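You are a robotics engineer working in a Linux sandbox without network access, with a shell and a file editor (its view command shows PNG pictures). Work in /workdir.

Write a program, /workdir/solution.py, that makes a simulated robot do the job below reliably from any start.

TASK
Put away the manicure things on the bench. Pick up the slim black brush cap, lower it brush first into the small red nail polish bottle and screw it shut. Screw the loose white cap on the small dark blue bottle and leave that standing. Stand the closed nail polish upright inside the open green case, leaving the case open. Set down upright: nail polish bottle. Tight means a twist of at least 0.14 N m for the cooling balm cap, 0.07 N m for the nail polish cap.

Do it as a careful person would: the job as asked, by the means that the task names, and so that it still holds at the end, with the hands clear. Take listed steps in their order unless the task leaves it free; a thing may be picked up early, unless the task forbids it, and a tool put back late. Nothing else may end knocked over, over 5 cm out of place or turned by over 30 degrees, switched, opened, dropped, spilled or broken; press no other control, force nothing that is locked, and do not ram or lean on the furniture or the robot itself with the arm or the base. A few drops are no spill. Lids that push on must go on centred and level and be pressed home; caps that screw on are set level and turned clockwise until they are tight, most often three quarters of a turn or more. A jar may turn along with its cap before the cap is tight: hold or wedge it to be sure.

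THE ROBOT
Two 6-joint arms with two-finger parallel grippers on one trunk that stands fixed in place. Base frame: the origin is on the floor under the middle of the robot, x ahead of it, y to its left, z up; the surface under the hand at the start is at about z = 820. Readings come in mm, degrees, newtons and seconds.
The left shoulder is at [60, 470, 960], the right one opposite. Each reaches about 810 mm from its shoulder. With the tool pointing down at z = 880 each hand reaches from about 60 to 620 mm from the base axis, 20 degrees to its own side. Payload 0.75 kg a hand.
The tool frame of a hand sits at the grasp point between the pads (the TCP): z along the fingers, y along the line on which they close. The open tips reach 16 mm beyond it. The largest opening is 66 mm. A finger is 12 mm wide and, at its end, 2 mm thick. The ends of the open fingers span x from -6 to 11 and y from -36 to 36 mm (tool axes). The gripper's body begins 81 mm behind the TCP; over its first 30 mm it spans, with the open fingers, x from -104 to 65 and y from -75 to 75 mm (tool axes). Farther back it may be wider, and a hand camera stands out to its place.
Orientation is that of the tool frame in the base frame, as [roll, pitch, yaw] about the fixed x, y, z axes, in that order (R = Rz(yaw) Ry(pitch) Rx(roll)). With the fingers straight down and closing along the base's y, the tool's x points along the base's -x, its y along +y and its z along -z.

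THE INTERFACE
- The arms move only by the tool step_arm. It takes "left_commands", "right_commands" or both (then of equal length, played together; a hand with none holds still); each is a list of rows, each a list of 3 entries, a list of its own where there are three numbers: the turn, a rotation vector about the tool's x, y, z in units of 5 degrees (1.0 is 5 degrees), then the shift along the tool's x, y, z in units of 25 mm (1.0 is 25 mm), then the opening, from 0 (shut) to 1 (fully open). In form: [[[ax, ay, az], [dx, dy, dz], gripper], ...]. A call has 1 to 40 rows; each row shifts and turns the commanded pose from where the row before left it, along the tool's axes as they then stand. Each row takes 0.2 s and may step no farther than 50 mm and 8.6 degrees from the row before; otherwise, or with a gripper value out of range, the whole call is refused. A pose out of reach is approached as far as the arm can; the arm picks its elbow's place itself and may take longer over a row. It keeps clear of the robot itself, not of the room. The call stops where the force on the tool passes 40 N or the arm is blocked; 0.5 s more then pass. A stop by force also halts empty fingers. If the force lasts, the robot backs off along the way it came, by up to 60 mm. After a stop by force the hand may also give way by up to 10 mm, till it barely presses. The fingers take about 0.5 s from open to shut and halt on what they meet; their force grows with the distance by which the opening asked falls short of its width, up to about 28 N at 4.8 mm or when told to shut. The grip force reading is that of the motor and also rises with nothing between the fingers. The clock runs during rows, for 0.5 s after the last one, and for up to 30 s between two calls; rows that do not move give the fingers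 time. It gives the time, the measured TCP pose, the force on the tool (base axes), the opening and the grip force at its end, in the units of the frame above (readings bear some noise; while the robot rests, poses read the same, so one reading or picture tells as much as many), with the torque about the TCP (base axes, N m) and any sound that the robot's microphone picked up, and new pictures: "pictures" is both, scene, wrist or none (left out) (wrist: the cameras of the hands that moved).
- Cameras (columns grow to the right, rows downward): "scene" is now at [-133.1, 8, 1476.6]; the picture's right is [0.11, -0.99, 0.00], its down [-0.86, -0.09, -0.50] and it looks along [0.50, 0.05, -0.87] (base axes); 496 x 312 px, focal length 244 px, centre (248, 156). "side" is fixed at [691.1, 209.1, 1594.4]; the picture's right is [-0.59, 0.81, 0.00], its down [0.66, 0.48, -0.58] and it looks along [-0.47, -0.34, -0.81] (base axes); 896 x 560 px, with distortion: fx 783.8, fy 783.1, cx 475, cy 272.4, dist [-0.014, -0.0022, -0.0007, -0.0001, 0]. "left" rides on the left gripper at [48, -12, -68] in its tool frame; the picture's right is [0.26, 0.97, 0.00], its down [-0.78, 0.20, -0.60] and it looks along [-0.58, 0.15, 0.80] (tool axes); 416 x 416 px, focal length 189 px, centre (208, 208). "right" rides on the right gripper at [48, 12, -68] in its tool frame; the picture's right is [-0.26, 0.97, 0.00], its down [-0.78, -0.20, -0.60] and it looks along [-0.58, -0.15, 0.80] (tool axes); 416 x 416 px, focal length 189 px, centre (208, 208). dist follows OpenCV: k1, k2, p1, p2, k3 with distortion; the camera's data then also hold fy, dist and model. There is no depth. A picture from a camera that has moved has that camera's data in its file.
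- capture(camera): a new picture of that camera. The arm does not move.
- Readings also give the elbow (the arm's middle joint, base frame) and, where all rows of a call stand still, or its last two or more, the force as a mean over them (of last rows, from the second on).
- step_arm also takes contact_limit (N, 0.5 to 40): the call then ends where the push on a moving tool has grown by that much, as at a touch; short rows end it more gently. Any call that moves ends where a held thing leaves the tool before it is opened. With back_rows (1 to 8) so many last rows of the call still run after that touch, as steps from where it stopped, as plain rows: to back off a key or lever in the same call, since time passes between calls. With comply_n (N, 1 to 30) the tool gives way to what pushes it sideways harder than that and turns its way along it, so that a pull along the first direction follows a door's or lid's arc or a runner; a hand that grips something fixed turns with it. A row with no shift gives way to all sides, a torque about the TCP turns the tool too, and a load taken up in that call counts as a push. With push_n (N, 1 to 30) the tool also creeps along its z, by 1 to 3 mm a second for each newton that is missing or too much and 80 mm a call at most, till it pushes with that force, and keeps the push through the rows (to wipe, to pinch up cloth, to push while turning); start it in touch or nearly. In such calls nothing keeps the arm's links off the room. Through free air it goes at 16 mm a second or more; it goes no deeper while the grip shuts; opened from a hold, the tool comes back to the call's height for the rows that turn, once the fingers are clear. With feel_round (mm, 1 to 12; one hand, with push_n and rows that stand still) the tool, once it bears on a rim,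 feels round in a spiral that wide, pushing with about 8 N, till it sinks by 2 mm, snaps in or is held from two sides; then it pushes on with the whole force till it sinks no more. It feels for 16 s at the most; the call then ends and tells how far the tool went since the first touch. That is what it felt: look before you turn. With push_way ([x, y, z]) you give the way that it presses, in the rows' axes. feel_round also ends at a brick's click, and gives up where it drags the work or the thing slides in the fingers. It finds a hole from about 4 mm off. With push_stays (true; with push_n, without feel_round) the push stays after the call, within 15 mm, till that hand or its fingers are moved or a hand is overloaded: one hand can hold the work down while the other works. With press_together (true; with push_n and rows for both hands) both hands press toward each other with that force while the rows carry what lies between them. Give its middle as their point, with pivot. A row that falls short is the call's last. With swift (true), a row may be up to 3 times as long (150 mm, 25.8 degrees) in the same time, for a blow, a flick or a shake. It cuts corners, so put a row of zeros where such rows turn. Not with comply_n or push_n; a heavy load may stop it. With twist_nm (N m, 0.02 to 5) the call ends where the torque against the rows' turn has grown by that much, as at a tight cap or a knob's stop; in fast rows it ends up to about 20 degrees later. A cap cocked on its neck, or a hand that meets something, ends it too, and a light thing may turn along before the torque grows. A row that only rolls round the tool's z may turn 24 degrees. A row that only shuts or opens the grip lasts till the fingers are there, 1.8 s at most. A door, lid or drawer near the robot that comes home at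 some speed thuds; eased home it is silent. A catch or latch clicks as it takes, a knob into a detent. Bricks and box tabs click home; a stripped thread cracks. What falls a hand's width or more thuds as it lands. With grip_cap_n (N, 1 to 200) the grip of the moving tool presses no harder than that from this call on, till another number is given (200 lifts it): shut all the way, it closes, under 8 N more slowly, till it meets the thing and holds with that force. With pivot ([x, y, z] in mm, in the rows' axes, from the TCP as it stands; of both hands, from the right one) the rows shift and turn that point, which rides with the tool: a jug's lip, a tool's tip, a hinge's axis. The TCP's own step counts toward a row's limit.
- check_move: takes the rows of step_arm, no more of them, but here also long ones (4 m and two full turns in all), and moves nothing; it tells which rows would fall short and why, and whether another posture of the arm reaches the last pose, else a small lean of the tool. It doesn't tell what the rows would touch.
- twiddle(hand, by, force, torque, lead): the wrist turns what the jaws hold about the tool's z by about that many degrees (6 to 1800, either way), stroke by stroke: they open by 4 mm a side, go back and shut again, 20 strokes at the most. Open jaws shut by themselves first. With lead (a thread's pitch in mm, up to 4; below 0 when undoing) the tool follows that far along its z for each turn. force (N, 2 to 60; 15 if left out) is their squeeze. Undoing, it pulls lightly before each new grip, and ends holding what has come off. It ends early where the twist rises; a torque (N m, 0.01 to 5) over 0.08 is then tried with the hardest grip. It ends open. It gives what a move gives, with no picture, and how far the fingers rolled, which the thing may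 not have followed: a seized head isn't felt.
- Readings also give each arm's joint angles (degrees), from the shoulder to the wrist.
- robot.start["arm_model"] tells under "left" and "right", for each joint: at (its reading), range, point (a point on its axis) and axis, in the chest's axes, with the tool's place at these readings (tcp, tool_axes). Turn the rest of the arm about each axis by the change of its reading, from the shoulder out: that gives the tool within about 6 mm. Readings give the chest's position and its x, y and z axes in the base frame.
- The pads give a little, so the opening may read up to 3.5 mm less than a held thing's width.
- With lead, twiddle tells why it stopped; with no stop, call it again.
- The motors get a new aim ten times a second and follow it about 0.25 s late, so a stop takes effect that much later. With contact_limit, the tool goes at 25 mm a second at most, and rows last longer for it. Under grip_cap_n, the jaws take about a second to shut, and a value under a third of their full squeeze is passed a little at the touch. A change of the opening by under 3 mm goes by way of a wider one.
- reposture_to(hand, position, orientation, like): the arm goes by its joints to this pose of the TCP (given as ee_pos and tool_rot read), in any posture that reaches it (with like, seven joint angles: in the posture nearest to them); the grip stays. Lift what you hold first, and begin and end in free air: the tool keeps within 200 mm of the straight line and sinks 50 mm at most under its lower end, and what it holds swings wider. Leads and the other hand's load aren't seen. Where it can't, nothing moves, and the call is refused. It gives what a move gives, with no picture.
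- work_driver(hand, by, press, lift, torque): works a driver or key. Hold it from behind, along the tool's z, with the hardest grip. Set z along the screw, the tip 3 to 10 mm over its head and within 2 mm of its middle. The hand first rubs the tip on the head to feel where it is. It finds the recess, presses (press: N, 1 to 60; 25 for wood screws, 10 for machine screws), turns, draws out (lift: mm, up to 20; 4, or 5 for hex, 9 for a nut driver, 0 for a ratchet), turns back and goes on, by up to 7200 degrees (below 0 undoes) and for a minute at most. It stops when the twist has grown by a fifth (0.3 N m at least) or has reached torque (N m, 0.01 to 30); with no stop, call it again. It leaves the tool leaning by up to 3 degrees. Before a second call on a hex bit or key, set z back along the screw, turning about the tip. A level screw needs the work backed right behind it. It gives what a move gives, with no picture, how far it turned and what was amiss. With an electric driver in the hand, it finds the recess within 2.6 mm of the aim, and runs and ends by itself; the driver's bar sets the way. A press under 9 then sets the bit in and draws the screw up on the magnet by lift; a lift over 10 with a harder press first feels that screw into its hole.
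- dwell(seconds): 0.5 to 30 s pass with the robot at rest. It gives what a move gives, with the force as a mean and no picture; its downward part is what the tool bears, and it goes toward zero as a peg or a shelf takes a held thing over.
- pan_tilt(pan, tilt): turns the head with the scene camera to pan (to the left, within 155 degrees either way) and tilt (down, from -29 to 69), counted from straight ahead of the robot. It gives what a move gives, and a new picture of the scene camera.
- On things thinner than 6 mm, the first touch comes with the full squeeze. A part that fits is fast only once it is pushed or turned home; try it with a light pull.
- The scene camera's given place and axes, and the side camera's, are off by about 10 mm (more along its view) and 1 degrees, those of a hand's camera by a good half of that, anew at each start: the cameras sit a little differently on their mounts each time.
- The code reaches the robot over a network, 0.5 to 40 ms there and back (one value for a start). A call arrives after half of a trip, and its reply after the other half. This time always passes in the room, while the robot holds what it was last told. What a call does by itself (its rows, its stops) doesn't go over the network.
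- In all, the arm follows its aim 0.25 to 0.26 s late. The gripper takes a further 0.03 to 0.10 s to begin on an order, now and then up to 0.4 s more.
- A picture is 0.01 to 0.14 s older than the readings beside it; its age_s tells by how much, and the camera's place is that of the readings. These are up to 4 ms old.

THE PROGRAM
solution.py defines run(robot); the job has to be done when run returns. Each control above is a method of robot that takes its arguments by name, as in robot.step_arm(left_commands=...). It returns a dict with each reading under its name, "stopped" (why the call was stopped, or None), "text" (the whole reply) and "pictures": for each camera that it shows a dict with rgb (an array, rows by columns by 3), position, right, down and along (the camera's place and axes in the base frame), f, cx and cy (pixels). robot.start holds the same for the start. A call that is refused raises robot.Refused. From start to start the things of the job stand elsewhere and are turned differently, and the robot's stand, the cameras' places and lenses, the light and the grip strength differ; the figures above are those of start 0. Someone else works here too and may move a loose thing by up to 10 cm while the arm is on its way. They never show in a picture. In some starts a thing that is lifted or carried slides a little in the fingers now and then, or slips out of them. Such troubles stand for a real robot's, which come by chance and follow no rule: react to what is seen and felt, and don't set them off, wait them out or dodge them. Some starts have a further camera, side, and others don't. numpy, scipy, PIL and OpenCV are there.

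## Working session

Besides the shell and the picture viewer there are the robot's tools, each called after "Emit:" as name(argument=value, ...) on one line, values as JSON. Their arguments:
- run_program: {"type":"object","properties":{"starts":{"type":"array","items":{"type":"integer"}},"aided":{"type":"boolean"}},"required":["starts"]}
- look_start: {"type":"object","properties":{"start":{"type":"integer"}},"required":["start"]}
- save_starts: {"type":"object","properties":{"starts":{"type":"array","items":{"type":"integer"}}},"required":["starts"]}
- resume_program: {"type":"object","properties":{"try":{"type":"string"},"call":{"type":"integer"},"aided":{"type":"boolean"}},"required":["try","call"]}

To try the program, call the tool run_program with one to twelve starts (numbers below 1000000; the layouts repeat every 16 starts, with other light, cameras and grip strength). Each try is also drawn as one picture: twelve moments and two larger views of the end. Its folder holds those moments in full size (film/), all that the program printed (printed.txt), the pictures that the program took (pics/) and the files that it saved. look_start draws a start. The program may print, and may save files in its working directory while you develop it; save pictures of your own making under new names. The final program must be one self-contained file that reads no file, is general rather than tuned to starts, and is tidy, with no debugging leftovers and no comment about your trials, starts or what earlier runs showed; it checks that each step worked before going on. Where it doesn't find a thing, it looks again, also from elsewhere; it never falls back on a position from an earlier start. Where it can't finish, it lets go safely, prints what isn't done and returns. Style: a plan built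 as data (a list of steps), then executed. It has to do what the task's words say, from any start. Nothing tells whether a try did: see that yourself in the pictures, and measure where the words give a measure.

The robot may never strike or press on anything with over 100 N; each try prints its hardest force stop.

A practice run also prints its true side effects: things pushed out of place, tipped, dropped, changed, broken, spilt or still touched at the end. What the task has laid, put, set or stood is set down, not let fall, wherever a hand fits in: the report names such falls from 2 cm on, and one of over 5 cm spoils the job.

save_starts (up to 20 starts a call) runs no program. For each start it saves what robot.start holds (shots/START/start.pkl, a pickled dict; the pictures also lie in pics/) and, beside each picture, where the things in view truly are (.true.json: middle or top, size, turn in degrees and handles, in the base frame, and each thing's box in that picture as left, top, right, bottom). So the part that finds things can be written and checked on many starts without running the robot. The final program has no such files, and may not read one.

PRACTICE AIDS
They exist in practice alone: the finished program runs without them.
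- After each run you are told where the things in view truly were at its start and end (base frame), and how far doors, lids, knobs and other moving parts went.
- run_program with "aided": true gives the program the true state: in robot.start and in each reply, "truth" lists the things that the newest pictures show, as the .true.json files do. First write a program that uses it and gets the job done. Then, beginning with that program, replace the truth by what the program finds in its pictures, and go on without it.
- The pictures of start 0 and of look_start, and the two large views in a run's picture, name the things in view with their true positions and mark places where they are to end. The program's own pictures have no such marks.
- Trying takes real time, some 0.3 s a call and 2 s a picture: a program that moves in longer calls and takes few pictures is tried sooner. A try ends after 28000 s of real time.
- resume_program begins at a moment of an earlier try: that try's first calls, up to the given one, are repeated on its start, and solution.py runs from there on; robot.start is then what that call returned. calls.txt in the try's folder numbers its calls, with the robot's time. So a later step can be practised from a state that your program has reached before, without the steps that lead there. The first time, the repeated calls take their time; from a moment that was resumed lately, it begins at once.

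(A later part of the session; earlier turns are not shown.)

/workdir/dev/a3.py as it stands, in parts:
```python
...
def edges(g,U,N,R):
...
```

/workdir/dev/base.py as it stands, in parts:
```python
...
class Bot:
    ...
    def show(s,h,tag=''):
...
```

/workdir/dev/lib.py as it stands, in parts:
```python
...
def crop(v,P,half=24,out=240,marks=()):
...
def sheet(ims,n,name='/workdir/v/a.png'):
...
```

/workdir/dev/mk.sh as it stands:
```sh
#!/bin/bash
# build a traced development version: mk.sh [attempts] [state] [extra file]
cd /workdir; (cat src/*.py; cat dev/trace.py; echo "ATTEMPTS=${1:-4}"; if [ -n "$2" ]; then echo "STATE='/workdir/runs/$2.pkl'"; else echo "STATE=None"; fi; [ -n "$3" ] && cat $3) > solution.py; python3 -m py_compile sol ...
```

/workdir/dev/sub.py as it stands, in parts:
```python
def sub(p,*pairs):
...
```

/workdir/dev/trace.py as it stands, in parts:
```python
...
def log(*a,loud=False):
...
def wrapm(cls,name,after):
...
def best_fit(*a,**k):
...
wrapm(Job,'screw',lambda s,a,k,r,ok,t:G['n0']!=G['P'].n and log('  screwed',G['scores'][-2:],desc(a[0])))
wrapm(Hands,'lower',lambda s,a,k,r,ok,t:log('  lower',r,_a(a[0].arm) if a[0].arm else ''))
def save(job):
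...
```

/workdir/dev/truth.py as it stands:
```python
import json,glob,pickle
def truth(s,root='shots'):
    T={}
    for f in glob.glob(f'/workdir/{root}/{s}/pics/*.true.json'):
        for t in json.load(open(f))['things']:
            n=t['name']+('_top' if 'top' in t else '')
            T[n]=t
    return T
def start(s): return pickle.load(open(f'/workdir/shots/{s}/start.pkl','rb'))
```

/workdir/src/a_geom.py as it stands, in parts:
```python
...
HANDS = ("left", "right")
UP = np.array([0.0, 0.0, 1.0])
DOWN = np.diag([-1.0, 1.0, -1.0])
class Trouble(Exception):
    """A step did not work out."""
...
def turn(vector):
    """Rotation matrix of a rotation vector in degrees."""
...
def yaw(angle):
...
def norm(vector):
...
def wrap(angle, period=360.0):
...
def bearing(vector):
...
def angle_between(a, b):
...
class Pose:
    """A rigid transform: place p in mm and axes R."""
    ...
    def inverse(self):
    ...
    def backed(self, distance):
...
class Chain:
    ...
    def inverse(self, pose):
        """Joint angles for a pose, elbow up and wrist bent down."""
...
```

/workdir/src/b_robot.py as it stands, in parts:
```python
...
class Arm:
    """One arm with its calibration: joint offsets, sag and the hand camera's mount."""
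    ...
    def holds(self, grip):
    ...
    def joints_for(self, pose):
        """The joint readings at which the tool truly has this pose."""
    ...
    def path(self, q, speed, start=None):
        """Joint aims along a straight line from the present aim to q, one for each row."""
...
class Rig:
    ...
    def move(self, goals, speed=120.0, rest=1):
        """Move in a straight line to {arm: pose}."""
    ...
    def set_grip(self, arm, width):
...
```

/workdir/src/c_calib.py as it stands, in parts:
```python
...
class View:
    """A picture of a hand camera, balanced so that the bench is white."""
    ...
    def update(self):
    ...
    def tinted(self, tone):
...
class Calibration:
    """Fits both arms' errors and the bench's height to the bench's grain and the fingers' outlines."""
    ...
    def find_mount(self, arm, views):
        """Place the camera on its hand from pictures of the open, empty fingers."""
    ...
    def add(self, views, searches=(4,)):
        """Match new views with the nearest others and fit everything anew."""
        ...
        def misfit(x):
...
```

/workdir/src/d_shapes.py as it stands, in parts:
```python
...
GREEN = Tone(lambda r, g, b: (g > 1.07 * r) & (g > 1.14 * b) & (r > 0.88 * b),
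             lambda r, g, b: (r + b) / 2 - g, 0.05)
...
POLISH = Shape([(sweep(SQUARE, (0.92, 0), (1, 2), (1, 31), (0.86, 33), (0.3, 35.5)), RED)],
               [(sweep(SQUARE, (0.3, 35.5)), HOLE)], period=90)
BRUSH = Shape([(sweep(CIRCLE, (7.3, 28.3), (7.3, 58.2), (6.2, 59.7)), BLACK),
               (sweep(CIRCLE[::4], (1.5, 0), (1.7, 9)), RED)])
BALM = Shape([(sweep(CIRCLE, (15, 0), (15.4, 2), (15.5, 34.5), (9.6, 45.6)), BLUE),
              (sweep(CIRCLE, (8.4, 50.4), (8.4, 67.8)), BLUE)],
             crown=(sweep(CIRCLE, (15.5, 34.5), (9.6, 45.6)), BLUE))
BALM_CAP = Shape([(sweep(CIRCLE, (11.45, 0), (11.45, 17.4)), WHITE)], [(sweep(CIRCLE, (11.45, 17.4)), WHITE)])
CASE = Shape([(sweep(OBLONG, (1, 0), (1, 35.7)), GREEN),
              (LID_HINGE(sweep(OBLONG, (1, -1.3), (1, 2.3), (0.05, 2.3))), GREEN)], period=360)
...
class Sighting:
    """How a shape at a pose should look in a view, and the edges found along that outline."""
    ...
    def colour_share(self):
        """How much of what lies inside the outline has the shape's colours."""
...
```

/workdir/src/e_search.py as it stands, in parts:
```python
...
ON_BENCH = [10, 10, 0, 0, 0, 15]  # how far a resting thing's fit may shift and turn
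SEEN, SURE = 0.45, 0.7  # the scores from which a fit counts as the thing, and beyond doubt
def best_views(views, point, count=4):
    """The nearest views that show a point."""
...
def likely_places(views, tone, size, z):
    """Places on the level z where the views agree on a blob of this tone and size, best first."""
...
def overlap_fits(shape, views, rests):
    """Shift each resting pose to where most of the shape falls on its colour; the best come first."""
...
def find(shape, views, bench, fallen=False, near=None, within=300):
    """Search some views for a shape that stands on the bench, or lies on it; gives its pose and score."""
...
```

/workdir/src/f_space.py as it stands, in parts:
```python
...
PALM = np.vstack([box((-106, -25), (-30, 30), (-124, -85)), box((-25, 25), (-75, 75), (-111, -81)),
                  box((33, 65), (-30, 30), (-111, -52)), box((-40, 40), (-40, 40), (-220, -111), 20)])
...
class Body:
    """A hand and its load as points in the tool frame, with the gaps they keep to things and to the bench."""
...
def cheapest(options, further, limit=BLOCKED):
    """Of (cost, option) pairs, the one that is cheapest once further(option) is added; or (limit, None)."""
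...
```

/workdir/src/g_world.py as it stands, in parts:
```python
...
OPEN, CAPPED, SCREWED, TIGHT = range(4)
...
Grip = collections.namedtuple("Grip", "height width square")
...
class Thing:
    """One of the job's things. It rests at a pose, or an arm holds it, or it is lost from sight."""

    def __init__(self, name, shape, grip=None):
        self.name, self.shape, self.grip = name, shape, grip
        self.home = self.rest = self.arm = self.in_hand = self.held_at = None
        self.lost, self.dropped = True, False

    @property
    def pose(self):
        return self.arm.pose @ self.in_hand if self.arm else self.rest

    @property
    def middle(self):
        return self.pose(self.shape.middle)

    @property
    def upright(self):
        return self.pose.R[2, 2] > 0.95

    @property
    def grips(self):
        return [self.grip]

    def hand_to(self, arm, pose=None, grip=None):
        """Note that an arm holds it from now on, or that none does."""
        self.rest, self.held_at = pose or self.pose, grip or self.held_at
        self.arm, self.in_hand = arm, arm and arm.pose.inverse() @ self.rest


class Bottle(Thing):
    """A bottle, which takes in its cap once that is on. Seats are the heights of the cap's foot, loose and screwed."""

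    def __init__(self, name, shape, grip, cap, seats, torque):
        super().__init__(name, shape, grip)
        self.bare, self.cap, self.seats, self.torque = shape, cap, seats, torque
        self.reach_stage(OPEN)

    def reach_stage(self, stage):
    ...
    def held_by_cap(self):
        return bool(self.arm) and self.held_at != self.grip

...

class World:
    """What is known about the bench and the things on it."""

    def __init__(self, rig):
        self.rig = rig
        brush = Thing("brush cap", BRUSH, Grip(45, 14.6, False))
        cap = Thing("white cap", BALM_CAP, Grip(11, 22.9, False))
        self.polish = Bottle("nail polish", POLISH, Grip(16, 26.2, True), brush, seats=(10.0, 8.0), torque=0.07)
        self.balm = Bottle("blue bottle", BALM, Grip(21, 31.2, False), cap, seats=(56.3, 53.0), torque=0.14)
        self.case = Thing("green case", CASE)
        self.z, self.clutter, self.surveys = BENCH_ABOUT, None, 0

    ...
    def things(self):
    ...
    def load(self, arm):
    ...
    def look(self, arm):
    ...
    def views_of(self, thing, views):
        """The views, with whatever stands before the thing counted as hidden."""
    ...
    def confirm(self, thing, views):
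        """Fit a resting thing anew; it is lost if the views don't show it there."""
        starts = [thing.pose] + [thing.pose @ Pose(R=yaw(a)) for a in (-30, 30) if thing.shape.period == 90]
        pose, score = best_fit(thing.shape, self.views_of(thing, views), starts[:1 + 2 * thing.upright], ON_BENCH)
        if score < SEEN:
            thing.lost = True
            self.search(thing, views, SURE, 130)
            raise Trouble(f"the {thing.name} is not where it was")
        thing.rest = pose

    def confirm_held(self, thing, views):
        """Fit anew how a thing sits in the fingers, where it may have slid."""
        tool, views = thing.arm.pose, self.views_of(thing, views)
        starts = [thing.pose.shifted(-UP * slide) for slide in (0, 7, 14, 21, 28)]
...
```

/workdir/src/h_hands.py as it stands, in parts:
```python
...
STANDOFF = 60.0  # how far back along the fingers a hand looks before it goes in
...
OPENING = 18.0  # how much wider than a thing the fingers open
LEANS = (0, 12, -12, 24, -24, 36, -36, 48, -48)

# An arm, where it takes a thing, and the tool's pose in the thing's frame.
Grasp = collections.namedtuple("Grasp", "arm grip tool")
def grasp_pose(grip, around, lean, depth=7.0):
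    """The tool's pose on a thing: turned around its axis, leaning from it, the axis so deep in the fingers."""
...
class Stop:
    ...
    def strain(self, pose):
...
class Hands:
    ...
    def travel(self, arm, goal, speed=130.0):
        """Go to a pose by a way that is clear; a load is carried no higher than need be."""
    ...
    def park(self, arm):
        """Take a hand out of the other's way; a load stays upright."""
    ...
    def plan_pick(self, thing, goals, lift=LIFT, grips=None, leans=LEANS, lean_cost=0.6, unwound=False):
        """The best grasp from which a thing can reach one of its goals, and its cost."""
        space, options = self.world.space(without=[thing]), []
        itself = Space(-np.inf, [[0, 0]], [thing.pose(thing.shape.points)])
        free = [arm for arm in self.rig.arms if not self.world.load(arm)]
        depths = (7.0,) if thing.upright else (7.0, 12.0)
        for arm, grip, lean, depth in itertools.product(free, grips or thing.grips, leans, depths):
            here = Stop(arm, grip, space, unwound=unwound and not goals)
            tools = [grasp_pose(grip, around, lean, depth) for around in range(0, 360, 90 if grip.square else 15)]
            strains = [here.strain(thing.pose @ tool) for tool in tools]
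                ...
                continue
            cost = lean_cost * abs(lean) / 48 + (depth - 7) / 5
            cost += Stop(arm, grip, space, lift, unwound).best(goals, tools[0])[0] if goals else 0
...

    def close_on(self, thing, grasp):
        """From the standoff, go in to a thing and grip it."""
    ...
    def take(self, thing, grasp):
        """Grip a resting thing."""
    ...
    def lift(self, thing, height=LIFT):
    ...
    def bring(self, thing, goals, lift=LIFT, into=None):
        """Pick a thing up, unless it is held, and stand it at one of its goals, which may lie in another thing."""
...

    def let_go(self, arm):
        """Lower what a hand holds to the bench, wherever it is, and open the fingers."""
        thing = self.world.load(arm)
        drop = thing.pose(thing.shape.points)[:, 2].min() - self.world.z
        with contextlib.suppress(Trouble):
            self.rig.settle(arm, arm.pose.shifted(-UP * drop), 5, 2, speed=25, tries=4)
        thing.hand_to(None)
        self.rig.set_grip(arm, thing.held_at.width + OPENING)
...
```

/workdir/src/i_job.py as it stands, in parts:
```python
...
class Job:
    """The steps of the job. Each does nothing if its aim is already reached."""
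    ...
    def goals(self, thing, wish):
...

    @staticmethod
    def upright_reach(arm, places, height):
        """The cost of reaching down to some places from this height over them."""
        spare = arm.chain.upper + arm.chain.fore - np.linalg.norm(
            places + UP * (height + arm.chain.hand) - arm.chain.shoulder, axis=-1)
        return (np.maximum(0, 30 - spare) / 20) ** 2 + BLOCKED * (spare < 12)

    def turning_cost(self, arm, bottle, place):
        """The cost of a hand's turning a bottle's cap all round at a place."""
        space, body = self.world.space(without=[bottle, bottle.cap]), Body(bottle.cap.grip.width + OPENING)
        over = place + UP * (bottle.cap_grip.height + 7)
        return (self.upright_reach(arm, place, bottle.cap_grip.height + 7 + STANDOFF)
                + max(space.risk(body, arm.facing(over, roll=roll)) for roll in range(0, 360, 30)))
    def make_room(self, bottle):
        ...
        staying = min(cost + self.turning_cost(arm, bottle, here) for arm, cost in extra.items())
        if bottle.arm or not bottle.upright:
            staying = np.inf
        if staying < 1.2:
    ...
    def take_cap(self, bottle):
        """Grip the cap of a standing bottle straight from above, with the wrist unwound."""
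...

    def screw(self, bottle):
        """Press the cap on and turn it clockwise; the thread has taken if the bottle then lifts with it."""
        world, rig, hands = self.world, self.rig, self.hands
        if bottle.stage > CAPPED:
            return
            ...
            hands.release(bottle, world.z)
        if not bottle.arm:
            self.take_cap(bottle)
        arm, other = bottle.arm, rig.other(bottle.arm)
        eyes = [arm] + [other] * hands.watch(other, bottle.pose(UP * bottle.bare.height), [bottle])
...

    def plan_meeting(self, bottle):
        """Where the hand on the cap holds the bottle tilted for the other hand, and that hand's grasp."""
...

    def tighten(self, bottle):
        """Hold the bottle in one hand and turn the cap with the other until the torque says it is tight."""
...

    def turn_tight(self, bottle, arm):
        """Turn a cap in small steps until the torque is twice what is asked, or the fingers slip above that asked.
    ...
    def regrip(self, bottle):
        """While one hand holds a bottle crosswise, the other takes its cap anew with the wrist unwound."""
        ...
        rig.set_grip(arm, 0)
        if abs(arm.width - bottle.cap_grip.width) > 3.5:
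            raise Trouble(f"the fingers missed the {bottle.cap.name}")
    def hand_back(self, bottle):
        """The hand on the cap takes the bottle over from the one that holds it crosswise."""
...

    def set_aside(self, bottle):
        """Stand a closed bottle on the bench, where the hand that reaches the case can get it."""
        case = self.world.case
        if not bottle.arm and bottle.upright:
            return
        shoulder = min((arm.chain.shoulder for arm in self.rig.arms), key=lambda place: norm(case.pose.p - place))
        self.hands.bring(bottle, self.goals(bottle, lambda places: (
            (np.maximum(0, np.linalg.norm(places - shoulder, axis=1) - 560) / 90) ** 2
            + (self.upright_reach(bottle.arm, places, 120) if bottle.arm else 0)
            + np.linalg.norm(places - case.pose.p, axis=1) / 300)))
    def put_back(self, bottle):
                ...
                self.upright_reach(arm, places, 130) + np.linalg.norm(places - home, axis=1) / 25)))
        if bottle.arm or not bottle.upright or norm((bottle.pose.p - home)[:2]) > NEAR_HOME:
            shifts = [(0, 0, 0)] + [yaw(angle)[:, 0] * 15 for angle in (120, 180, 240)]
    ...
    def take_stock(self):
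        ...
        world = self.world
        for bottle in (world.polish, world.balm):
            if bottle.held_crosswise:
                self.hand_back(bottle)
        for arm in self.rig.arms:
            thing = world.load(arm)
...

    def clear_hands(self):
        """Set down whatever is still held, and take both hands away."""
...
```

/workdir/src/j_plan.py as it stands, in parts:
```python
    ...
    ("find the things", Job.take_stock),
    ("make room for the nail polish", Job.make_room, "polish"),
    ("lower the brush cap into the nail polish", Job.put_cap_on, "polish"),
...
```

```bash
cd /workdir/dev; python3 - <<'EOF'
from sub import sub
sub('src/g_world.py',
 ('''    """One of the job's things. It rests at a pose, or an arm holds it, or it is lost from sight."""

    def __init__(self, name, shape, grip=None):
        self.name, self.shape, self.grip = name, shape, grip
''','''    """One of the job's things. It rests at a pose, or an arm holds it, or it is lost from sight.

    Shared are the heights of a low and a high grip, at which two hands can hold it at once.
    """

    def __init__(self, name, shape, grip=None, shared=()):
        self.name, self.shape, self.grip = name, shape, grip
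        self.shared = [grip._replace(height=height) for height in shared]
'''),
 ('''    @property
    def grips(self):
        return [self.grip]
''','''    @property
    def grips(self):
        return [self.grip]

    @property
    def held_crosswise(self):
        return bool(self.arm) and self.in_hand.R[2, 2] > -0.5
'''),
 ('''    def __init__(self, name, shape, grip, cap, seats, torque):
        super().__init__(name, shape, grip)
''','''    def __init__(self, name, shape, grip, shared, cap, seats, torque):
        super().__init__(name, shape, grip, shared)
'''),
 (('''        return bool(self.arm) and self.held_at != self.grip''','''class World'''),
  '''        return bool(self.arm) and self.held_at.width == self.cap.grip.width


'''),
 (('''        brush = Thing(''','''        self.case = Thing'''),
 '''        brush = Thing("brush cap", BRUSH, Grip(45, 14.6, False), (34, 50))
        cap = Thing("white cap", BALM_CAP, Grip(11, 22.9, False), (6, 14))
        self.polish = Bottle("nail polish", POLISH, Grip(16, 26.2, True), (12, 27), brush, (10.0, 8.0), 0.07)
        self.balm = Bottle("blue bottle", BALM, Grip(21, 31.2, False), (16, 31), cap, (56.3, 53.0), 0.14)
'''),
 (('''        starts = [thing.pose] + [thing.pose @''','''        if score < SEEN:
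            thing.lost'''),
 '''        angles = (0, 180) if not thing.upright else (0, -30, 30) if thing.shape.period == 90 else (0,)
        starts = [Pose(thing.middle, yaw(angle) @ thing.pose.R) @ Pose(-thing.shape.middle) for angle in angles]
        pose, score = best_fit(thing.shape, self.views_of(thing, views), starts, ON_BENCH)
'''),
 ('''        thing.rest = pose

''','''        thing.rest = pose
        if pose.R[:, 2] @ starts[0].R[:, 2] < 0:
            raise Trouble(f"the {thing.name} lies the other way round")

'''))
sub('src/h_hands.py',
 ('''    def let_go(self''','''    def plan_meeting(self, thing, grip, tools, turning):
        """Where a hand holds a thing out to the other, and the best of some tool poses on it for that one."""
        arm, other = thing.arm, self.rig.other(thing.arm)
        own, theirs = Body(thing.held_at.width + OPENING), Body(grip.width + OPENING)
        space, options = self.world.space(without=[thing]), []
        palm = cKDTree(thing.in_hand.inverse()(PALM))
        tools = [tool for tool in tools if palm.query(tool(theirs.points))[0].min() > 10]
        for tilt, roll, tool in itertools.product((45,) if turning else (45, 62), range(0, 360, 15), tools):
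            R = turn([-tilt * arm.side, 0, 0]) @ DOWN @ yaw(roll)
            askew = angle_between(R @ thing.in_hand.R @ tool.R[:, 2], [0, arm.side, -1])
            if askew > (10 if turning else 30):
                continue
            for x, y, height in itertools.product((320, 360), (0, -50, 50), (75, 110, 145, 180)):
                pose = Pose([x, y, self.world.z + height] - R @ thing.in_hand(UP * grip.height), R)
                wound = turning * (arm.chain.sense * arm.joints_for(pose)[5] + 180)
                cost = (height + wound + askew) / 150 + arm.strain(pose) + other.strain(pose @ thing.in_hand @ tool)
                options.append((cost, (pose, tool)))

        def risk(option):
            pose, taking = option[0], option[0] @ thing.in_hand @ option[1]
            poses = [pose @ Pose(R=yaw(roll)) for roll in range(0, 360, 45)] if turning else [pose]
            return max([space.risk(own, at, 24) for at in poses]
                       + [space.risk(theirs, taking.backed(back), 24) for back in (0, STANDOFF)])

        option = cheapest(options, risk)[1]
        if not option:
            raise Trouble("there is no room for the hands to meet")
        return option

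    def meet(self, thing, grip, tools, turning=False):
        """Hold a thing out to the other hand, which grips it too."""
        arm, other = thing.arm, self.rig.other(thing.arm)
        meeting, tool = self.plan_meeting(thing, grip, tools, turning)
        self.park(other)
        self.travel(arm, meeting, 100)
        other.grip = grip.width + OPENING
        self.travel(other, (thing.pose @ tool).backed(STANDOFF))
        self.world.confirm_held(thing, [self.world.look(arm), self.world.look(other)])
        self.close_on(thing, Grasp(other, grip, tool))
        thing.hand_to(other, grip=grip)

    def draw_back(self, arm):
        """Open a hand and draw it back from what the other hand holds."""
        self.rig.set_grip(arm, arm.width + OPENING)
        self.rig.move({arm: arm.pose.backed(STANDOFF)}, 70)

    def hand_over(self, thing):
        """Pass a thing that is held crosswise to the other hand, which takes it from its top."""
        arm, grip = thing.arm, max(thing.grips + thing.shared, key=lambda grip: grip.height)
        closing = bearing(thing.in_hand.R[1])
        arounds = [90 * round(closing / 90) if grip.square else closing]
        self.meet(thing, grip, [grasp_pose(grip, around + half, 0) for around in arounds for half in (0, 180)])
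        self.draw_back(arm)

    def let_go(self'''),
 ('''        closing = bearing(thing.in_hand.R[1])
        arounds = [90 * round(closing / 90) if grip.square else closing]
        self.meet(thing, grip, [grasp_pose(grip, around + half, 0) for around in arounds for half in (0, 180)])
''','''        around = bearing(thing.in_hand.R[1])
        around -= wrap(around, 90) * grip.square
        self.meet(thing, grip, [grasp_pose(grip, around + half, 0) for half in (0, 180)])
'''))
sub('src/i_job.py',
 ('        if bottle.arm or not bottle.upright:\n            staying','        if bottle.arm:\n            staying'),
 (('''    def plan_meeting(self''','''    def tighten'''),''),
 (('''        world, rig, hands = self.world, self.rig, self.hands
        if bottle.stage == TIGHT:''','''    def turn_tight'''),
 '''        hands = self.hands
        if bottle.stage == TIGHT:
            return
        if not bottle.arm:
            self.take_cap(bottle)
            hands.lift(bottle)
        arm, holder = bottle.arm, self.rig.other(bottle.arm)
        arounds = range(0, 360, 90 if bottle.grip.square else 15)
        hands.meet(bottle, bottle.grip, [grasp_pose(bottle.grip, around, 90) for around in arounds], turning=True)
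        try:
            for _ in range(4):
                if not (self.coaxial(bottle, arm) and arm.roll < 70):
                    self.regrip(bottle)
                if self.turn_tight(bottle, arm):
                    bottle.reach_stage(TIGHT)
                    break
            else:
                raise Trouble(f"the {bottle.cap.name} did not get tight")
            if not self.well_gripped(bottle, arm):
                self.regrip(bottle)
        finally:
            if self.well_gripped(bottle, arm):
                bottle.hand_to(arm, grip=bottle.cap_grip)
            hands.draw_back(self.rig.other(bottle.arm))

'''),
 (('''    @staticmethod
    def coaxial''','''    def screw'''),
 '''    @staticmethod
    def well_gripped(bottle, arm):
        return arm.grip == 0 and abs(arm.width - bottle.cap_grip.width) < 2.5

    def coaxial(self, bottle, arm):
        """Whether a hand holds a bottle's cap so that a roll of the wrist turns it cleanly."""
        held = arm.pose.inverse() @ bottle.pose
        pad = held(UP * bottle.cap_grip.height) - [0, 0, 7]
        return (self.well_gripped(bottle, arm) and norm(pad[:2]) < 3 and abs(pad[2]) < 5
                and angle_between(held.R[:, 2], -UP) < 5)

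'''),
 (('''        if abs(arm.width - bottle.cap_grip.width) > 3.5:''','''    def set_aside'''),
 '''        if not self.well_gripped(bottle, arm):
            raise Trouble(f"the fingers missed the {bottle.cap.name}")

'''),
 ('''        if not bottle.arm and bottle.upright:
            return
        shoulder''','''        if not bottle.arm:
            return
        shoulder'''),
 ('(self.upright_reach(bottle.arm, places, 120) if bottle.arm else 0)','self.upright_reach(bottle.arm, places, 120)'),
 ('if bottle.arm or not bottle.upright or norm(','if bottle.arm or norm('),
 ('''        for bottle in (world.polish, world.balm):
            if bottle.held_crosswise:
                self.hand_back(bottle)
''',''),
 ('''    def clear_hands(self):''','''    def set_down(self, arm):
        """Stand what a hand holds on a free spot nearby."""
        thing = self.world.load(arm)
        if thing:
            self.hands.bring(thing, self.goals(thing, lambda places: (
                self.upright_reach(arm, places, 130) + np.linalg.norm(places - thing.home, axis=1) / 200)))

    def right_fallen(self):
        """Pick up what lies on its side, and turn it upright by passing it to the other hand."""
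        hands = self.hands
        for thing in self.world.things:
            if not thing.arm and not thing.upright:
                for arm in self.rig.arms:
                    self.set_down(arm)
                hands.take(thing, hands.plan_pick(thing, [], grips=thing.shared[:1], leans=CROSSWISE)[1])
                hands.lift(thing)
            if thing.held_crosswise:
                hands.hand_over(thing)

    def clear_hands(self):'''),
 ('''            thing = self.world.load(arm)
            if thing:
                with contextlib.suppress(Trouble):
                    self.hands.bring(thing, self.goals(thing, lambda places: self.upright_reach(arm, places, 130)))
''','''            with contextlib.suppress(Trouble):
                self.set_down(arm)
'''))
sub('src/h_hands.py',
 ('LEANS = (0, 12, -12, 24, -24, 36, -36, 48, -48)\n','LEANS = (0, 12, -12, 24, -24, 36, -36, 48, -48)\nCROSSWISE = (90, -90, 78, -78, 102, -102, 66, -66, 114, -114)\n'),
 ('cost = lean_cost * abs(lean) / 48','cost = lean_cost * abs(abs(lean) - leans[0]) / 48'))
sub('src/j_plan.py',('''    ("make room for the nail polish"''','''    ("right what has fallen", Job.right_fallen),
    ("make room for the nail polish"'''))
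sub('dev/trace.py',("wrapm(Hands,'lower'","wrapm(Hands,'plan_meeting',lambda s,a,k,r,ok,t:log(' meeting',r and r[0].p,'%.1fs'%t))\nwrapm(Hands,'lower'"))
EOF
cd ..; dev/mk.sh 8; cat > dev/show.sh <<'EOF'
#!/bin/bash
# show.sh RUN [from call] [to call]: log without routine settle lines
awk -F'[][ ]' -v a=${2:-0} -v b=${3:-9999} '$2>=a && $2<=b' /workdir/runs/$1/log.txt | grep -v "${4:-  settle}" | sed -E 's/ [0-9]+s\]/]/; s/  +/ /g; s/\[ /[/g; s/\. /  /g; s/  +/ /g' | cut -c1-170
EOF
chmod +x dev/show.sh
```

```text
(no output)
```

Emit:
run_program(starts=[4,5,6], aided=true)

```text
start 4: the program ran to its end; ended at 314 s after 223 calls; force stops 0; side effects: none; picture: runs/020_start4/film.png
truly, at the start (base frame, mm): nail polish bottle middle [462.0, -155.0, 837.0], turned 57.0 degrees; cooling balm bottle middle [391.0, -80.0, 854.0], turned 12.0 degrees; travel soap case top [395.0, 282.0, 823.0], turned -165.0 degrees; travel soap case lid middle [408.0, 232.0, 887.0], turned to 120.0 degrees (shut 0.0, open 140.0); nail polish cap middle [450.0, -200.0, 850.0], turned -90.0 degrees; cooling balm cap middle [390.0, 0.0, 829.0], turned -90.0 degrees; travel soap case middle [395.0, 282.0, 838.0], turned -165.0 degrees; hand soap pump middle [604.0, 250.0, 975.0], slid to -0.0 (shut 0.0, open 12.0); hand soap bottle middle [615.0, 250.0, 886.0], turned -90.0 degrees; lipstick cap middle [590.0, -270.0, 871.0], turned -90.0 degrees; lipstick middle [590.0, -270.0, 853.0], turned -90.0 degrees; mouthwash cap middle [605.0, 370.0, 982.0], turned -90.0 degrees; makeup sponge middle [605.0, -200.0, 834.0]; mouthwash bottle middle [605.0, 370.0, 904.0], turned -90.0 degrees; gel nail tip middle [690.0, 136.0, 849.0], turned -90.0 degrees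; gel nail tip middle [690.0, 117.0, 849.0], turned -90.0 degrees
truly, at the end (base frame, mm): nail polish bottle middle [394.0, 285.0, 841.0], turned 12.0 degrees; cooling balm bottle middle [398.0, -77.0, 854.0], turned 121.0 degrees; travel soap case top [395.0, 282.0, 823.0], turned -165.0 degrees; nail polish cap middle [394.0, 285.0, 862.0], turned 62.0 degrees; travel soap case lid middle [409.0, 232.0, 887.0], turned to 120.1 degrees (shut 0.0, open 140.0); travel soap case middle [395.0, 282.0, 838.0], turned -165.0 degrees; mouthwash cap middle [605.0, 370.0, 982.0], turned -90.0 degrees; mouthwash bottle middle [605.0, 370.0, 904.0], turned -90.0 degrees; hand soap pump middle [604.0, 250.0, 975.0], slid to -0.0 (shut 0.0, open 12.0); towel tongs middle [572.0, -455.0, 828.0], turned -90.0 degrees; cooling balm cap middle [398.0, -77.0, 883.0], turned 180.0 degrees; lipstick cap middle [590.0, -270.0, 871.0], turned -90.0 degrees; lipstick middle [590.0, -270.0, 853.0], turned -90.0 degrees; toothbrush middle [575.0, 534.0, 827.0], turned -86.0 degrees; sprung arm of the tongs middle [599.0, -470.0, 828.0], turned to 12.0 degrees (shut 0.0, open 12.0); hand soap bottle middle [615.0, 250.0, 886.0], turned -90.0 degrees
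truly, parts that move: travel soap case lid turns from 0 (shut) to 140 (open) degrees: 120 at the start, 120 to 120.1 on the way, 120.1 at the end; hand soap pump slides from 0 (shut) to 12 (open) mm: -0 at the start, -0 to -0 on the way, -0 at the end; sprung arm of the tongs turns from 0 (shut) to 12 (open) degrees: 12 at the start, 12 to 12 on the way, 12 at the end; right bench drawer slides from 0 (shut) to 400 (open) mm: 0 at the start, 0 to 0 on the way, 0 at the end; middle bench drawer slides from 0 (shut) to 400 (open) mm: 0 at the start, 0 to 0 on the way, 0 at the end; toothbrush key slides from 0 (shut) to 3 (open) mm: -0 at the start, -0 to -0 on the way, -0 at the end; wax warmer dial turns from 0 (shut) to 180 (open) degrees: 0 at the start, 0 to 0 on the way, 0 at the end
The job is done.

start 5: the program ran to its end; ended at 367 s after 414 calls; force stops 0; side effects: none; picture: runs/020_start5/film.png
truly, at the start (base frame, mm): nail polish bottle middle [347.0, -192.0, 837.0], turned -17.0 degrees; cooling balm bottle middle [415.0, -32.0, 854.0], turned -173.0 degrees; travel soap case top [433.0, 166.0, 823.0], turned -99.0 degrees; nail polish cap middle [400.0, -200.0, 850.0], turned -90.0 degrees; cooling balm cap middle [340.0, 0.0, 829.0], turned -90.0 degrees; travel soap case lid middle [484.0, 158.0, 887.0], turned to 120.0 degrees (shut 0.0, open 140.0); travel soap case middle [433.0, 166.0, 838.0], turned -99.0 degrees; lipstick cap middle [540.0, -270.0, 871.0], turned -90.0 degrees; makeup sponge middle [555.0, -200.0, 834.0]; lipstick middle [540.0, -270.0, 853.0], turned -90.0 degrees; hand soap pump middle [554.0, 250.0, 975.0], slid to -0.0 (shut 0.0, open 12.0); wax pot middle [590.0, -72.0, 864.0],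 turned -110.0 degrees; hand soap bottle middle [565.0, 250.0, 886.0], turned -90.0 degrees; mouthwash cap middle [555.0, 370.0, 982.0], turned -90.0 degrees; face cream lid middle [680.0, -220.0, 866.0], turned -90.0 degrees; face cream jar middle [680.0, -220.0, 844.0], turned -90.0 degrees
truly, at the end (base frame, mm): nail polish bottle middle [347.0, -192.0, 837.0], turned -17.0 degrees; cooling balm bottle middle [415.0, -32.0, 854.0], turned -173.0 degrees; travel soap case top [433.0, 166.0, 823.0], turned -99.0 degrees; travel soap case lid middle [484.0, 158.0, 887.0], turned to 120.0 degrees (shut 0.0, open 140.0); nail polish cap middle [400.0, -200.0, 850.0], turned -90.0 degrees; lipstick cap middle [540.0, -270.0, 871.0], turned -90.0 degrees; cooling balm cap middle [340.0, 0.0, 829.0], turned -90.0 degrees; travel soap case middle [433.0, 166.0, 838.0], turned -99.0 degrees; lipstick middle [540.0, -270.0, 853.0], turned -90.0 degrees; hand soap pump middle [554.0, 250.0, 975.0], slid to -0.0 (shut 0.0, open 12.0); towel tongs middle [522.0, -455.0, 828.0], turned -90.0 degrees; makeup sponge middle [555.0, -200.0, 834.0]; sprung arm of the tongs middle [549.0, -470.0, 828.0], turned to 12.0 degrees (shut 0.0, open 12.0); wax pot middle [590.0, -72.0, 864.0], turned -110.0 degrees; hand soap bottle middle [565.0, 250.0, 886.0], turned -90.0 degrees; gel nail tip middle [640.0, 117.0, 849.0], turned -90.0 degrees
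truly, parts that move: travel soap case lid turns from 0 (shut) to 140 (open) degrees: 120 at the start, 120 to 120 on the way, 120 at the end; hand soap pump slides from 0 (shut) to 12 (open) mm: -0 at the start, -0 to -0 on the way, -0 at the end; sprung arm of the tongs turns from 0 (shut) to 12 (open) degrees: 12 at the start, 12 to 12 on the way, 12 at the end; toothbrush key slides from 0 (shut) to 3 (open) mm: -0 at the start, -0 to -0 on the way, -0 at the end; middle bench drawer slides from 0 (shut) to 400 (open) mm: 0 at the start, 0 to 0 on the way, 0 at the end; right bench drawer slides from 0 (shut) to 400 (open) mm: 0 at the start, 0 to 0 on the way, 0 at the end
Could not look over the bench: not all the things are to be seen.
Could not look over the bench: not all the things are to be seen.
Could not look over the bench: not all the things are to be seen.
Could not look over the bench: not all the things are to be seen.
Could not look over the bench: not all the things are to be seen.
Could not look over the bench: not all the things are to be seen.
Not done: look over the bench; find the things; right what has fallen; make room for the nail polish; lower the brush cap into the nail polish; screw the brush cap on; tighten the brush cap; set the nail polish down; make room for the blue bottle; put the white cap on the blue bottle; screw the white cap on; tighten the white cap; leave the blue bottle standing in its place; stand the nail polish in the case.

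start 6: the program ran to its end; ended at 387 s after 285 calls; force stops 0; side effects: none; picture: runs/020_start6/film.png
truly, at the start (base frame, mm): nail polish bottle middle [339.0, -17.0, 837.0], turned 13.0 degrees; cooling balm bottle middle [538.0, 101.0, 854.0], turned 39.0 degrees; travel soap case top [376.0, 307.0, 823.0], turned -49.0 degrees; nail polish cap middle [400.0, -150.0, 850.0], turned -90.0 degrees; cooling balm cap middle [340.0, 50.0, 829.0], turned -90.0 degrees; lipstick cap middle [540.0, -220.0, 871.0], turned -90.0 degrees; travel soap case lid middle [415.0, 341.0, 887.0], turned to 120.0 degrees (shut 0.0, open 140.0); lipstick middle [540.0, -220.0, 853.0], turned -90.0 degrees; makeup sponge middle [555.0, -150.0, 834.0]; hand soap pump middle [554.0, 300.0, 975.0], slid to -0.0 (shut 0.0, open 12.0); travel soap case middle [376.0, 307.0, 838.0], turned -49.0 degrees; wax pot middle [590.0, -22.0, 864.0], turned -110.0 degrees; mouthwash cap middle [555.0, 420.0, 982.0], turned -90.0 degrees; hand soap bottle middle [565.0, 300.0, 886.0], turned -90.0 degrees; face cream lid middle [680.0, -170.0, 866.0], turned -90.0 degrees; towel tongs middle [522.0, -405.0, 828.0], turned -90.0 degrees
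truly, at the end (base frame, mm): nail polish bottle middle [374.0, 305.0, 841.0], turned 102.0 degrees; cooling balm bottle middle [523.0, 102.0, 854.0], turned 172.0 degrees; travel soap case top [376.0, 307.0, 823.0], turned -49.0 degrees; nail polish cap middle [374.0, 305.0, 862.0], turned -16.0 degrees; travel soap case lid middle [415.0, 341.0, 887.0], turned to 120.1 degrees (shut 0.0, open 140.0); travel soap case middle [376.0, 307.0, 838.0], turned -49.0 degrees; mouthwash cap middle [555.0, 420.0, 982.0], turned -90.0 degrees; hand soap pump middle [554.0, 300.0, 975.0], slid to -0.0 (shut 0.0, open 12.0); mouthwash bottle middle [555.0, 420.0, 904.0], turned -90.0 degrees; towel tongs middle [522.0, -405.0, 828.0], turned -90.0 degrees; hand soap bottle middle [565.0, 300.0, 886.0], turned -90.0 degrees; sprung arm of the tongs middle [549.0, -420.0, 828.0], turned to 12.0 degrees (shut 0.0, open 12.0); lipstick cap middle [540.0, -220.0, 871.0], turned -90.0 degrees; lipstick middle [540.0, -220.0, 853.0], turned -90.0 degrees; toothbrush middle [525.0, 584.0, 827.0], turned -86.0 degrees; toothbrush key middle [653.0, 400.0, 920.0], slid to -0.0 (shut 0.0, open 3.0)
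truly, parts that move: travel soap case lid turns from 0 (shut) to 140 (open) degrees: 120 at the start, 120 to 120.1 on the way, 120.1 at the end; hand soap pump slides from 0 (shut) to 12 (open) mm: -0 at the start, -0 to -0 on the way, -0 at the end; sprung arm of the tongs turns from 0 (shut) to 12 (open) degrees: 12 at the start, 12 to 12 on the way, 12 at the end; toothbrush key slides from 0 (shut) to 3 (open) mm: -0 at the start, -0 to -0 on the way, -0 at the end; middle bench drawer slides from 0 (shut) to 400 (open) mm: 0 at the start, 0 to 0 on the way, 0 at the end; wax warmer dial turns from 0 (shut) to 180 (open) degrees: 0 at the start, 0 to 0 on the way, 0 at the end; right bench drawer slides from 0 (shut) to 400 (open) mm: 0 at the start, 0 to 0 on the way, 0 at the end
The job is done.
```

```bash
cd /workdir; dev/show.sh 020_start5 0 80 | head -14; ls runs/020_start5/pics | head -20 | tr '\n' ' '; python3 - <<'EOF'
import cv2,glob,numpy as np
f=sorted(glob.glob('/workdir/runs/020_start5/pics/*.png'))[:16]
ims=[cv2.resize(cv2.imread(x),(380,380)) for x in f]
cv2.imwrite('/workdir/v/a.png',np.vstack([np.hstack(ims[i:i+4]) for i in range(0,8,4)]))
EOF
```

```text
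[24] search True 16 nail polish [347 -188.3 0 ] tilt0.0 | err[0 3.7 1.9] tilt0 yaw-17.0
[24] search True 16 blue bottle [411.8 -26.9 0 ] tilt0.0 | err[-3.2 5.1 1.1] tilt0 yaw-173.0
[24] search True 16 brush cap [399.9 -195.4 0 ] tilt0.0 | err[-0.1 4.6 1 ] tilt0 yaw-90.0
[24] search True 16 white cap [335.9 3.7 0 ] tilt0.0 | err[-4.1 3.7 0.9] tilt0 yaw-90.0
[24] search False 16 green case
[39] search False 26 green case
[54] search False 36 green case
[69] z 821.2 [-1.7 4.1 1.2] 6s
[69] TROUBLE look over the bench : not all the things are to be seen
[69] == (from 0) look over the bench
000_left.json 000_left.png 000_right.json 000_right.png 000_scene.json 000_scene.png 000_side.json 000_side.png 002_left.json 002_left.png 003_right.json 003_right.png 005_left.json 005_left.png 006_right.json 006_right.png 009_left.json 009_left.png 010_right.json 010_right.png 
```

View /workdir/v/a.png

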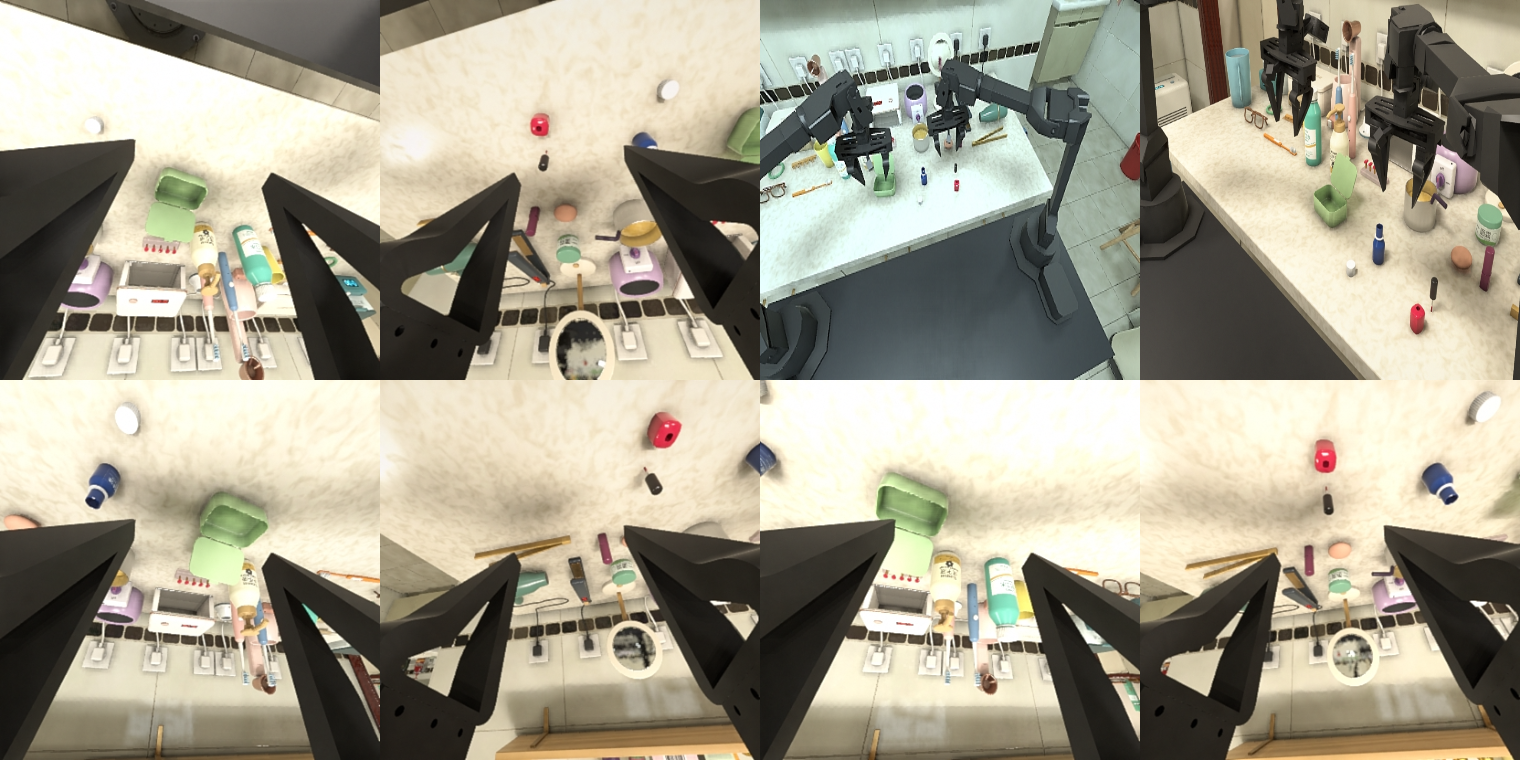

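```bash
cd /workdir/dev; cat ../runs/020_start5/pics/002_left.json | tr -d ' \n' | cut -c1-400; echo; cat >> lib.py <<'EOF'
def load_run(run,n=16):
    """arms and first n views of a run, from its pics"""
    d='/workdir/runs/'+run+'/pics/'; st=pickle.load(open('/workdir/shots/0/start.pkl','rb'))
    def pic(f):
        j=json.load(open(f[:-4]+'.json')); j['rgb']=cv2.imread(f)[...,::-1]; return j
    arms={h:Arm(h,st) for h in HANDS}; V=[]
    for k,f in enumerate([f for f in sorted(glob.glob(d+'*.png')) if f.split('/')[-1][:3]!='000' and '.' not in f.split('/')[-1][:-4]][:n]):
        j=pic(f); a=arms[f.split('_')[-1][:-4]]
        cam=Pose(j['position'],Rotation.from_matrix(np.c_[j['right'],j['down'],j['along']]).as_matrix())
        a.q=a.chain.inverse(cam@a.mount.inverse()); a.width=45 if k in(12,13) else 66; V.append(View(a,j))
    return list(arms.values()),V
def calib(arms,V):
    C=Calibration(arms)
    for a in arms: C.find_mount(a,[v for v in V[10:16] if v.arm is a])
    C.add(V,(28,4)); return C
EOF
cat > a21.py <<'EOF'
from lib import *
arms,V=load_run(sys.argv[1]); C=calib(arms,V); print(C.z,len(C.matches),sum(len(m[2][0]) for m in C.matches)); print([a.errors[:12] for a in arms])
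_f=fit_shape
def fit_shape(*a,**k):
    r=_f(*a,**k); print('  ',r[0].p,round(bearing(r[0].R[:,0])),round(r[1],2)); return r
print(find(CASE,V,C.z)[1])
P=Pose([431,170,C.z],yaw(-99)); ims=[]
for v in best_views(V,P(CASE.middle),4):
    p,s=_f(CASE,[v],P,ON_BENCH); S=Sighting(CASE,p,v,2); m=abs(S.misfit(p))<1; print(s,S.colour_share())
    ims.append(crop(v,P(CASE.middle),90,360,[(S.edges[m],(0,255,0)),(S.edges[~m],(255,0,0))]))
    v.rgb=v.rgb*v.tinted(GREEN)[...,None]; ims.append(crop(v,P(CASE.middle),90,360))
sheet(ims,4)
EOF
python3 a21.py 020_start5 | tail -32
```

```text
{"position":[242.1,58.5,1077.8],"right":[-0.2397,0.9667,-0.0893],"down":[0.5263,0.2067,0.8247],"along":[0.8158,0.1506,-0.5584],"f":188.9,"cx":208.0,"cy":208.0,"age_s":0.023}

820.4305381709684 47 2684
[array([-0.47, -0.21,  0.55, -0.72,  2.18, -0.08, -8.29, -4.98,  9.54, -0.17,  0.13,  0.23]), array([ 1.73,  0.21, -0.28, -2.25, -1.14, -1.86,  5.15,  1.36, -7.34, -0.29, -0.28, -0.  ])]
0.0705322367238777
0.6825396825396826 0.9653042892432069
0.6883116883116883 0.9712134159367657
0.7357142857142858 0.956012034443407
0.7762237762237763 0.9342230695900858
```

View /workdir/v/a.png

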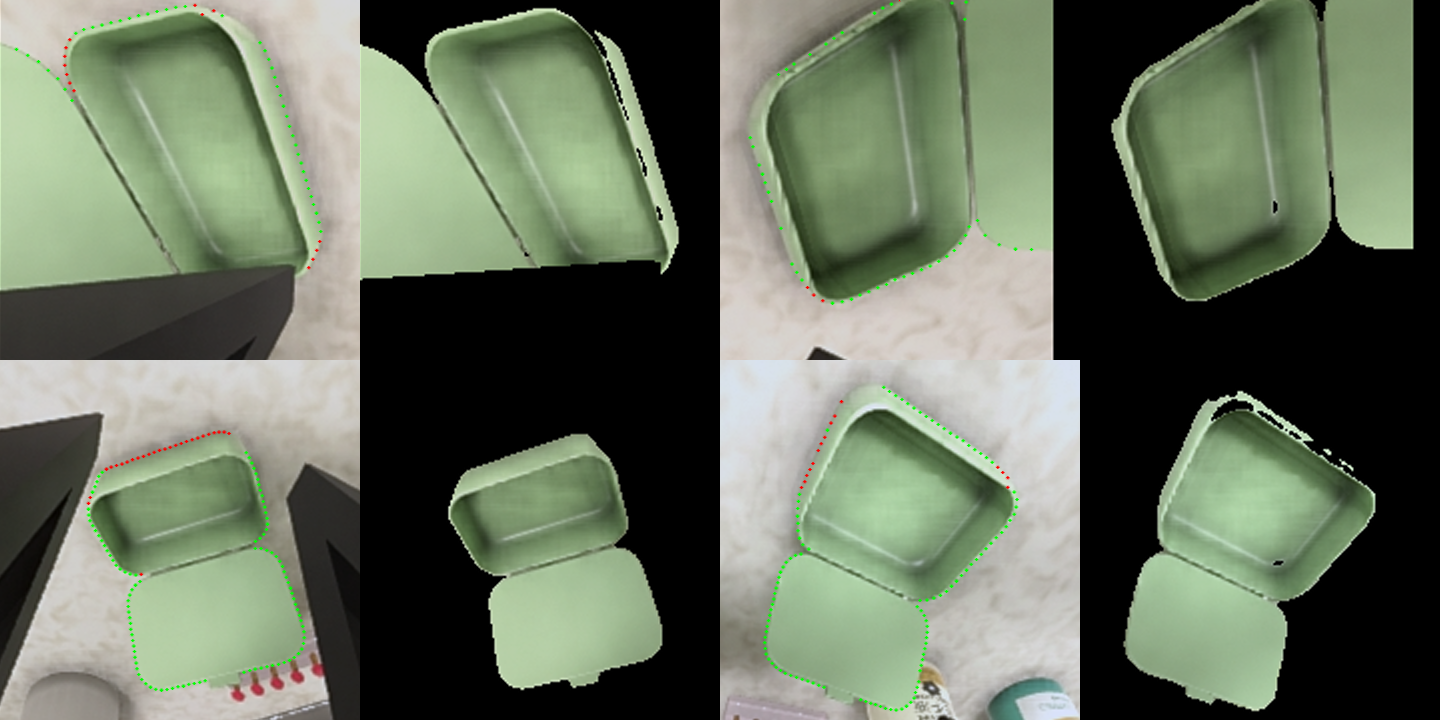

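```bash
cd /workdir/dev; cat > a22.py <<'EOF'
from lib import *
import os
f='/tmp/c_%s.pkl'%sys.argv[1]
arms,V=load_run(sys.argv[1])
if not os.path.exists(f): C=calib(arms,V); pickle.dump(([a.errors for a in arms],C.z),open(f,'wb'))
E,z=pickle.load(open(f,'rb'))
for a,e in zip(arms,E): a.errors=e
for v in V: v.update()
print(CASE.radius)
for place in likely_places(V,GREEN,CASE.radius,z+18)[:4]:
    near=best_views(V,place); st=[Pose(np.r_[place[:2],z],yaw(a)) for a in range(0,360,15)]
    print(place,len(near))
    for s in overlap_fits(CASE,near,st)[:6]:
        p,sc=fit_shape(CASE,near[:3],s,ON_BENCH,(7,4)); print('   ',s.p[:2],round(bearing(s.R[:,0])),'->',p.p[:2],round(bearing(p.R[:,0])),round(sc,2))
EOF
python3 a22.py 020_start5
```

```text
69.99185842870419
[449.   172.   838.43] 4
    [491. 200.] 135 -> [491. 200.] 135 0.0
    [504.99 186.  ] 120 -> [504.99 186.  ] 120 0.0
    [477. 200.] 150 -> [475.51 195.75] 153 0.1
    [504.99 172.  ] 105 -> [501.48 174.04] 108 0.02
    [491. 200.] 165 -> [488.17 192.79] 164 0.05
    [518.99 186.  ] 90 -> [518.99 186.  ] 90 0.0
[ 656.   -221.    838.43] 4
    [ 656. -193.] 165 -> [ 689.23 -201.8 ] 159 0.02
    [ 600.01 -179.  ] 120 -> [ 600.01 -179.  ] 120 0.0
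    [ 600.01 -179.  ] 150 -> [ 570.92 -182.44] -179 0.0
    [ 642. -193.] 180 -> [ 679.64 -183.08] -177 0.0
    [ 628. -179.] 90 -> [ 664.34 -184.33] 87 0.01
    [ 614. -193.] 135 -> [ 614. -193.] 135 0.0
```

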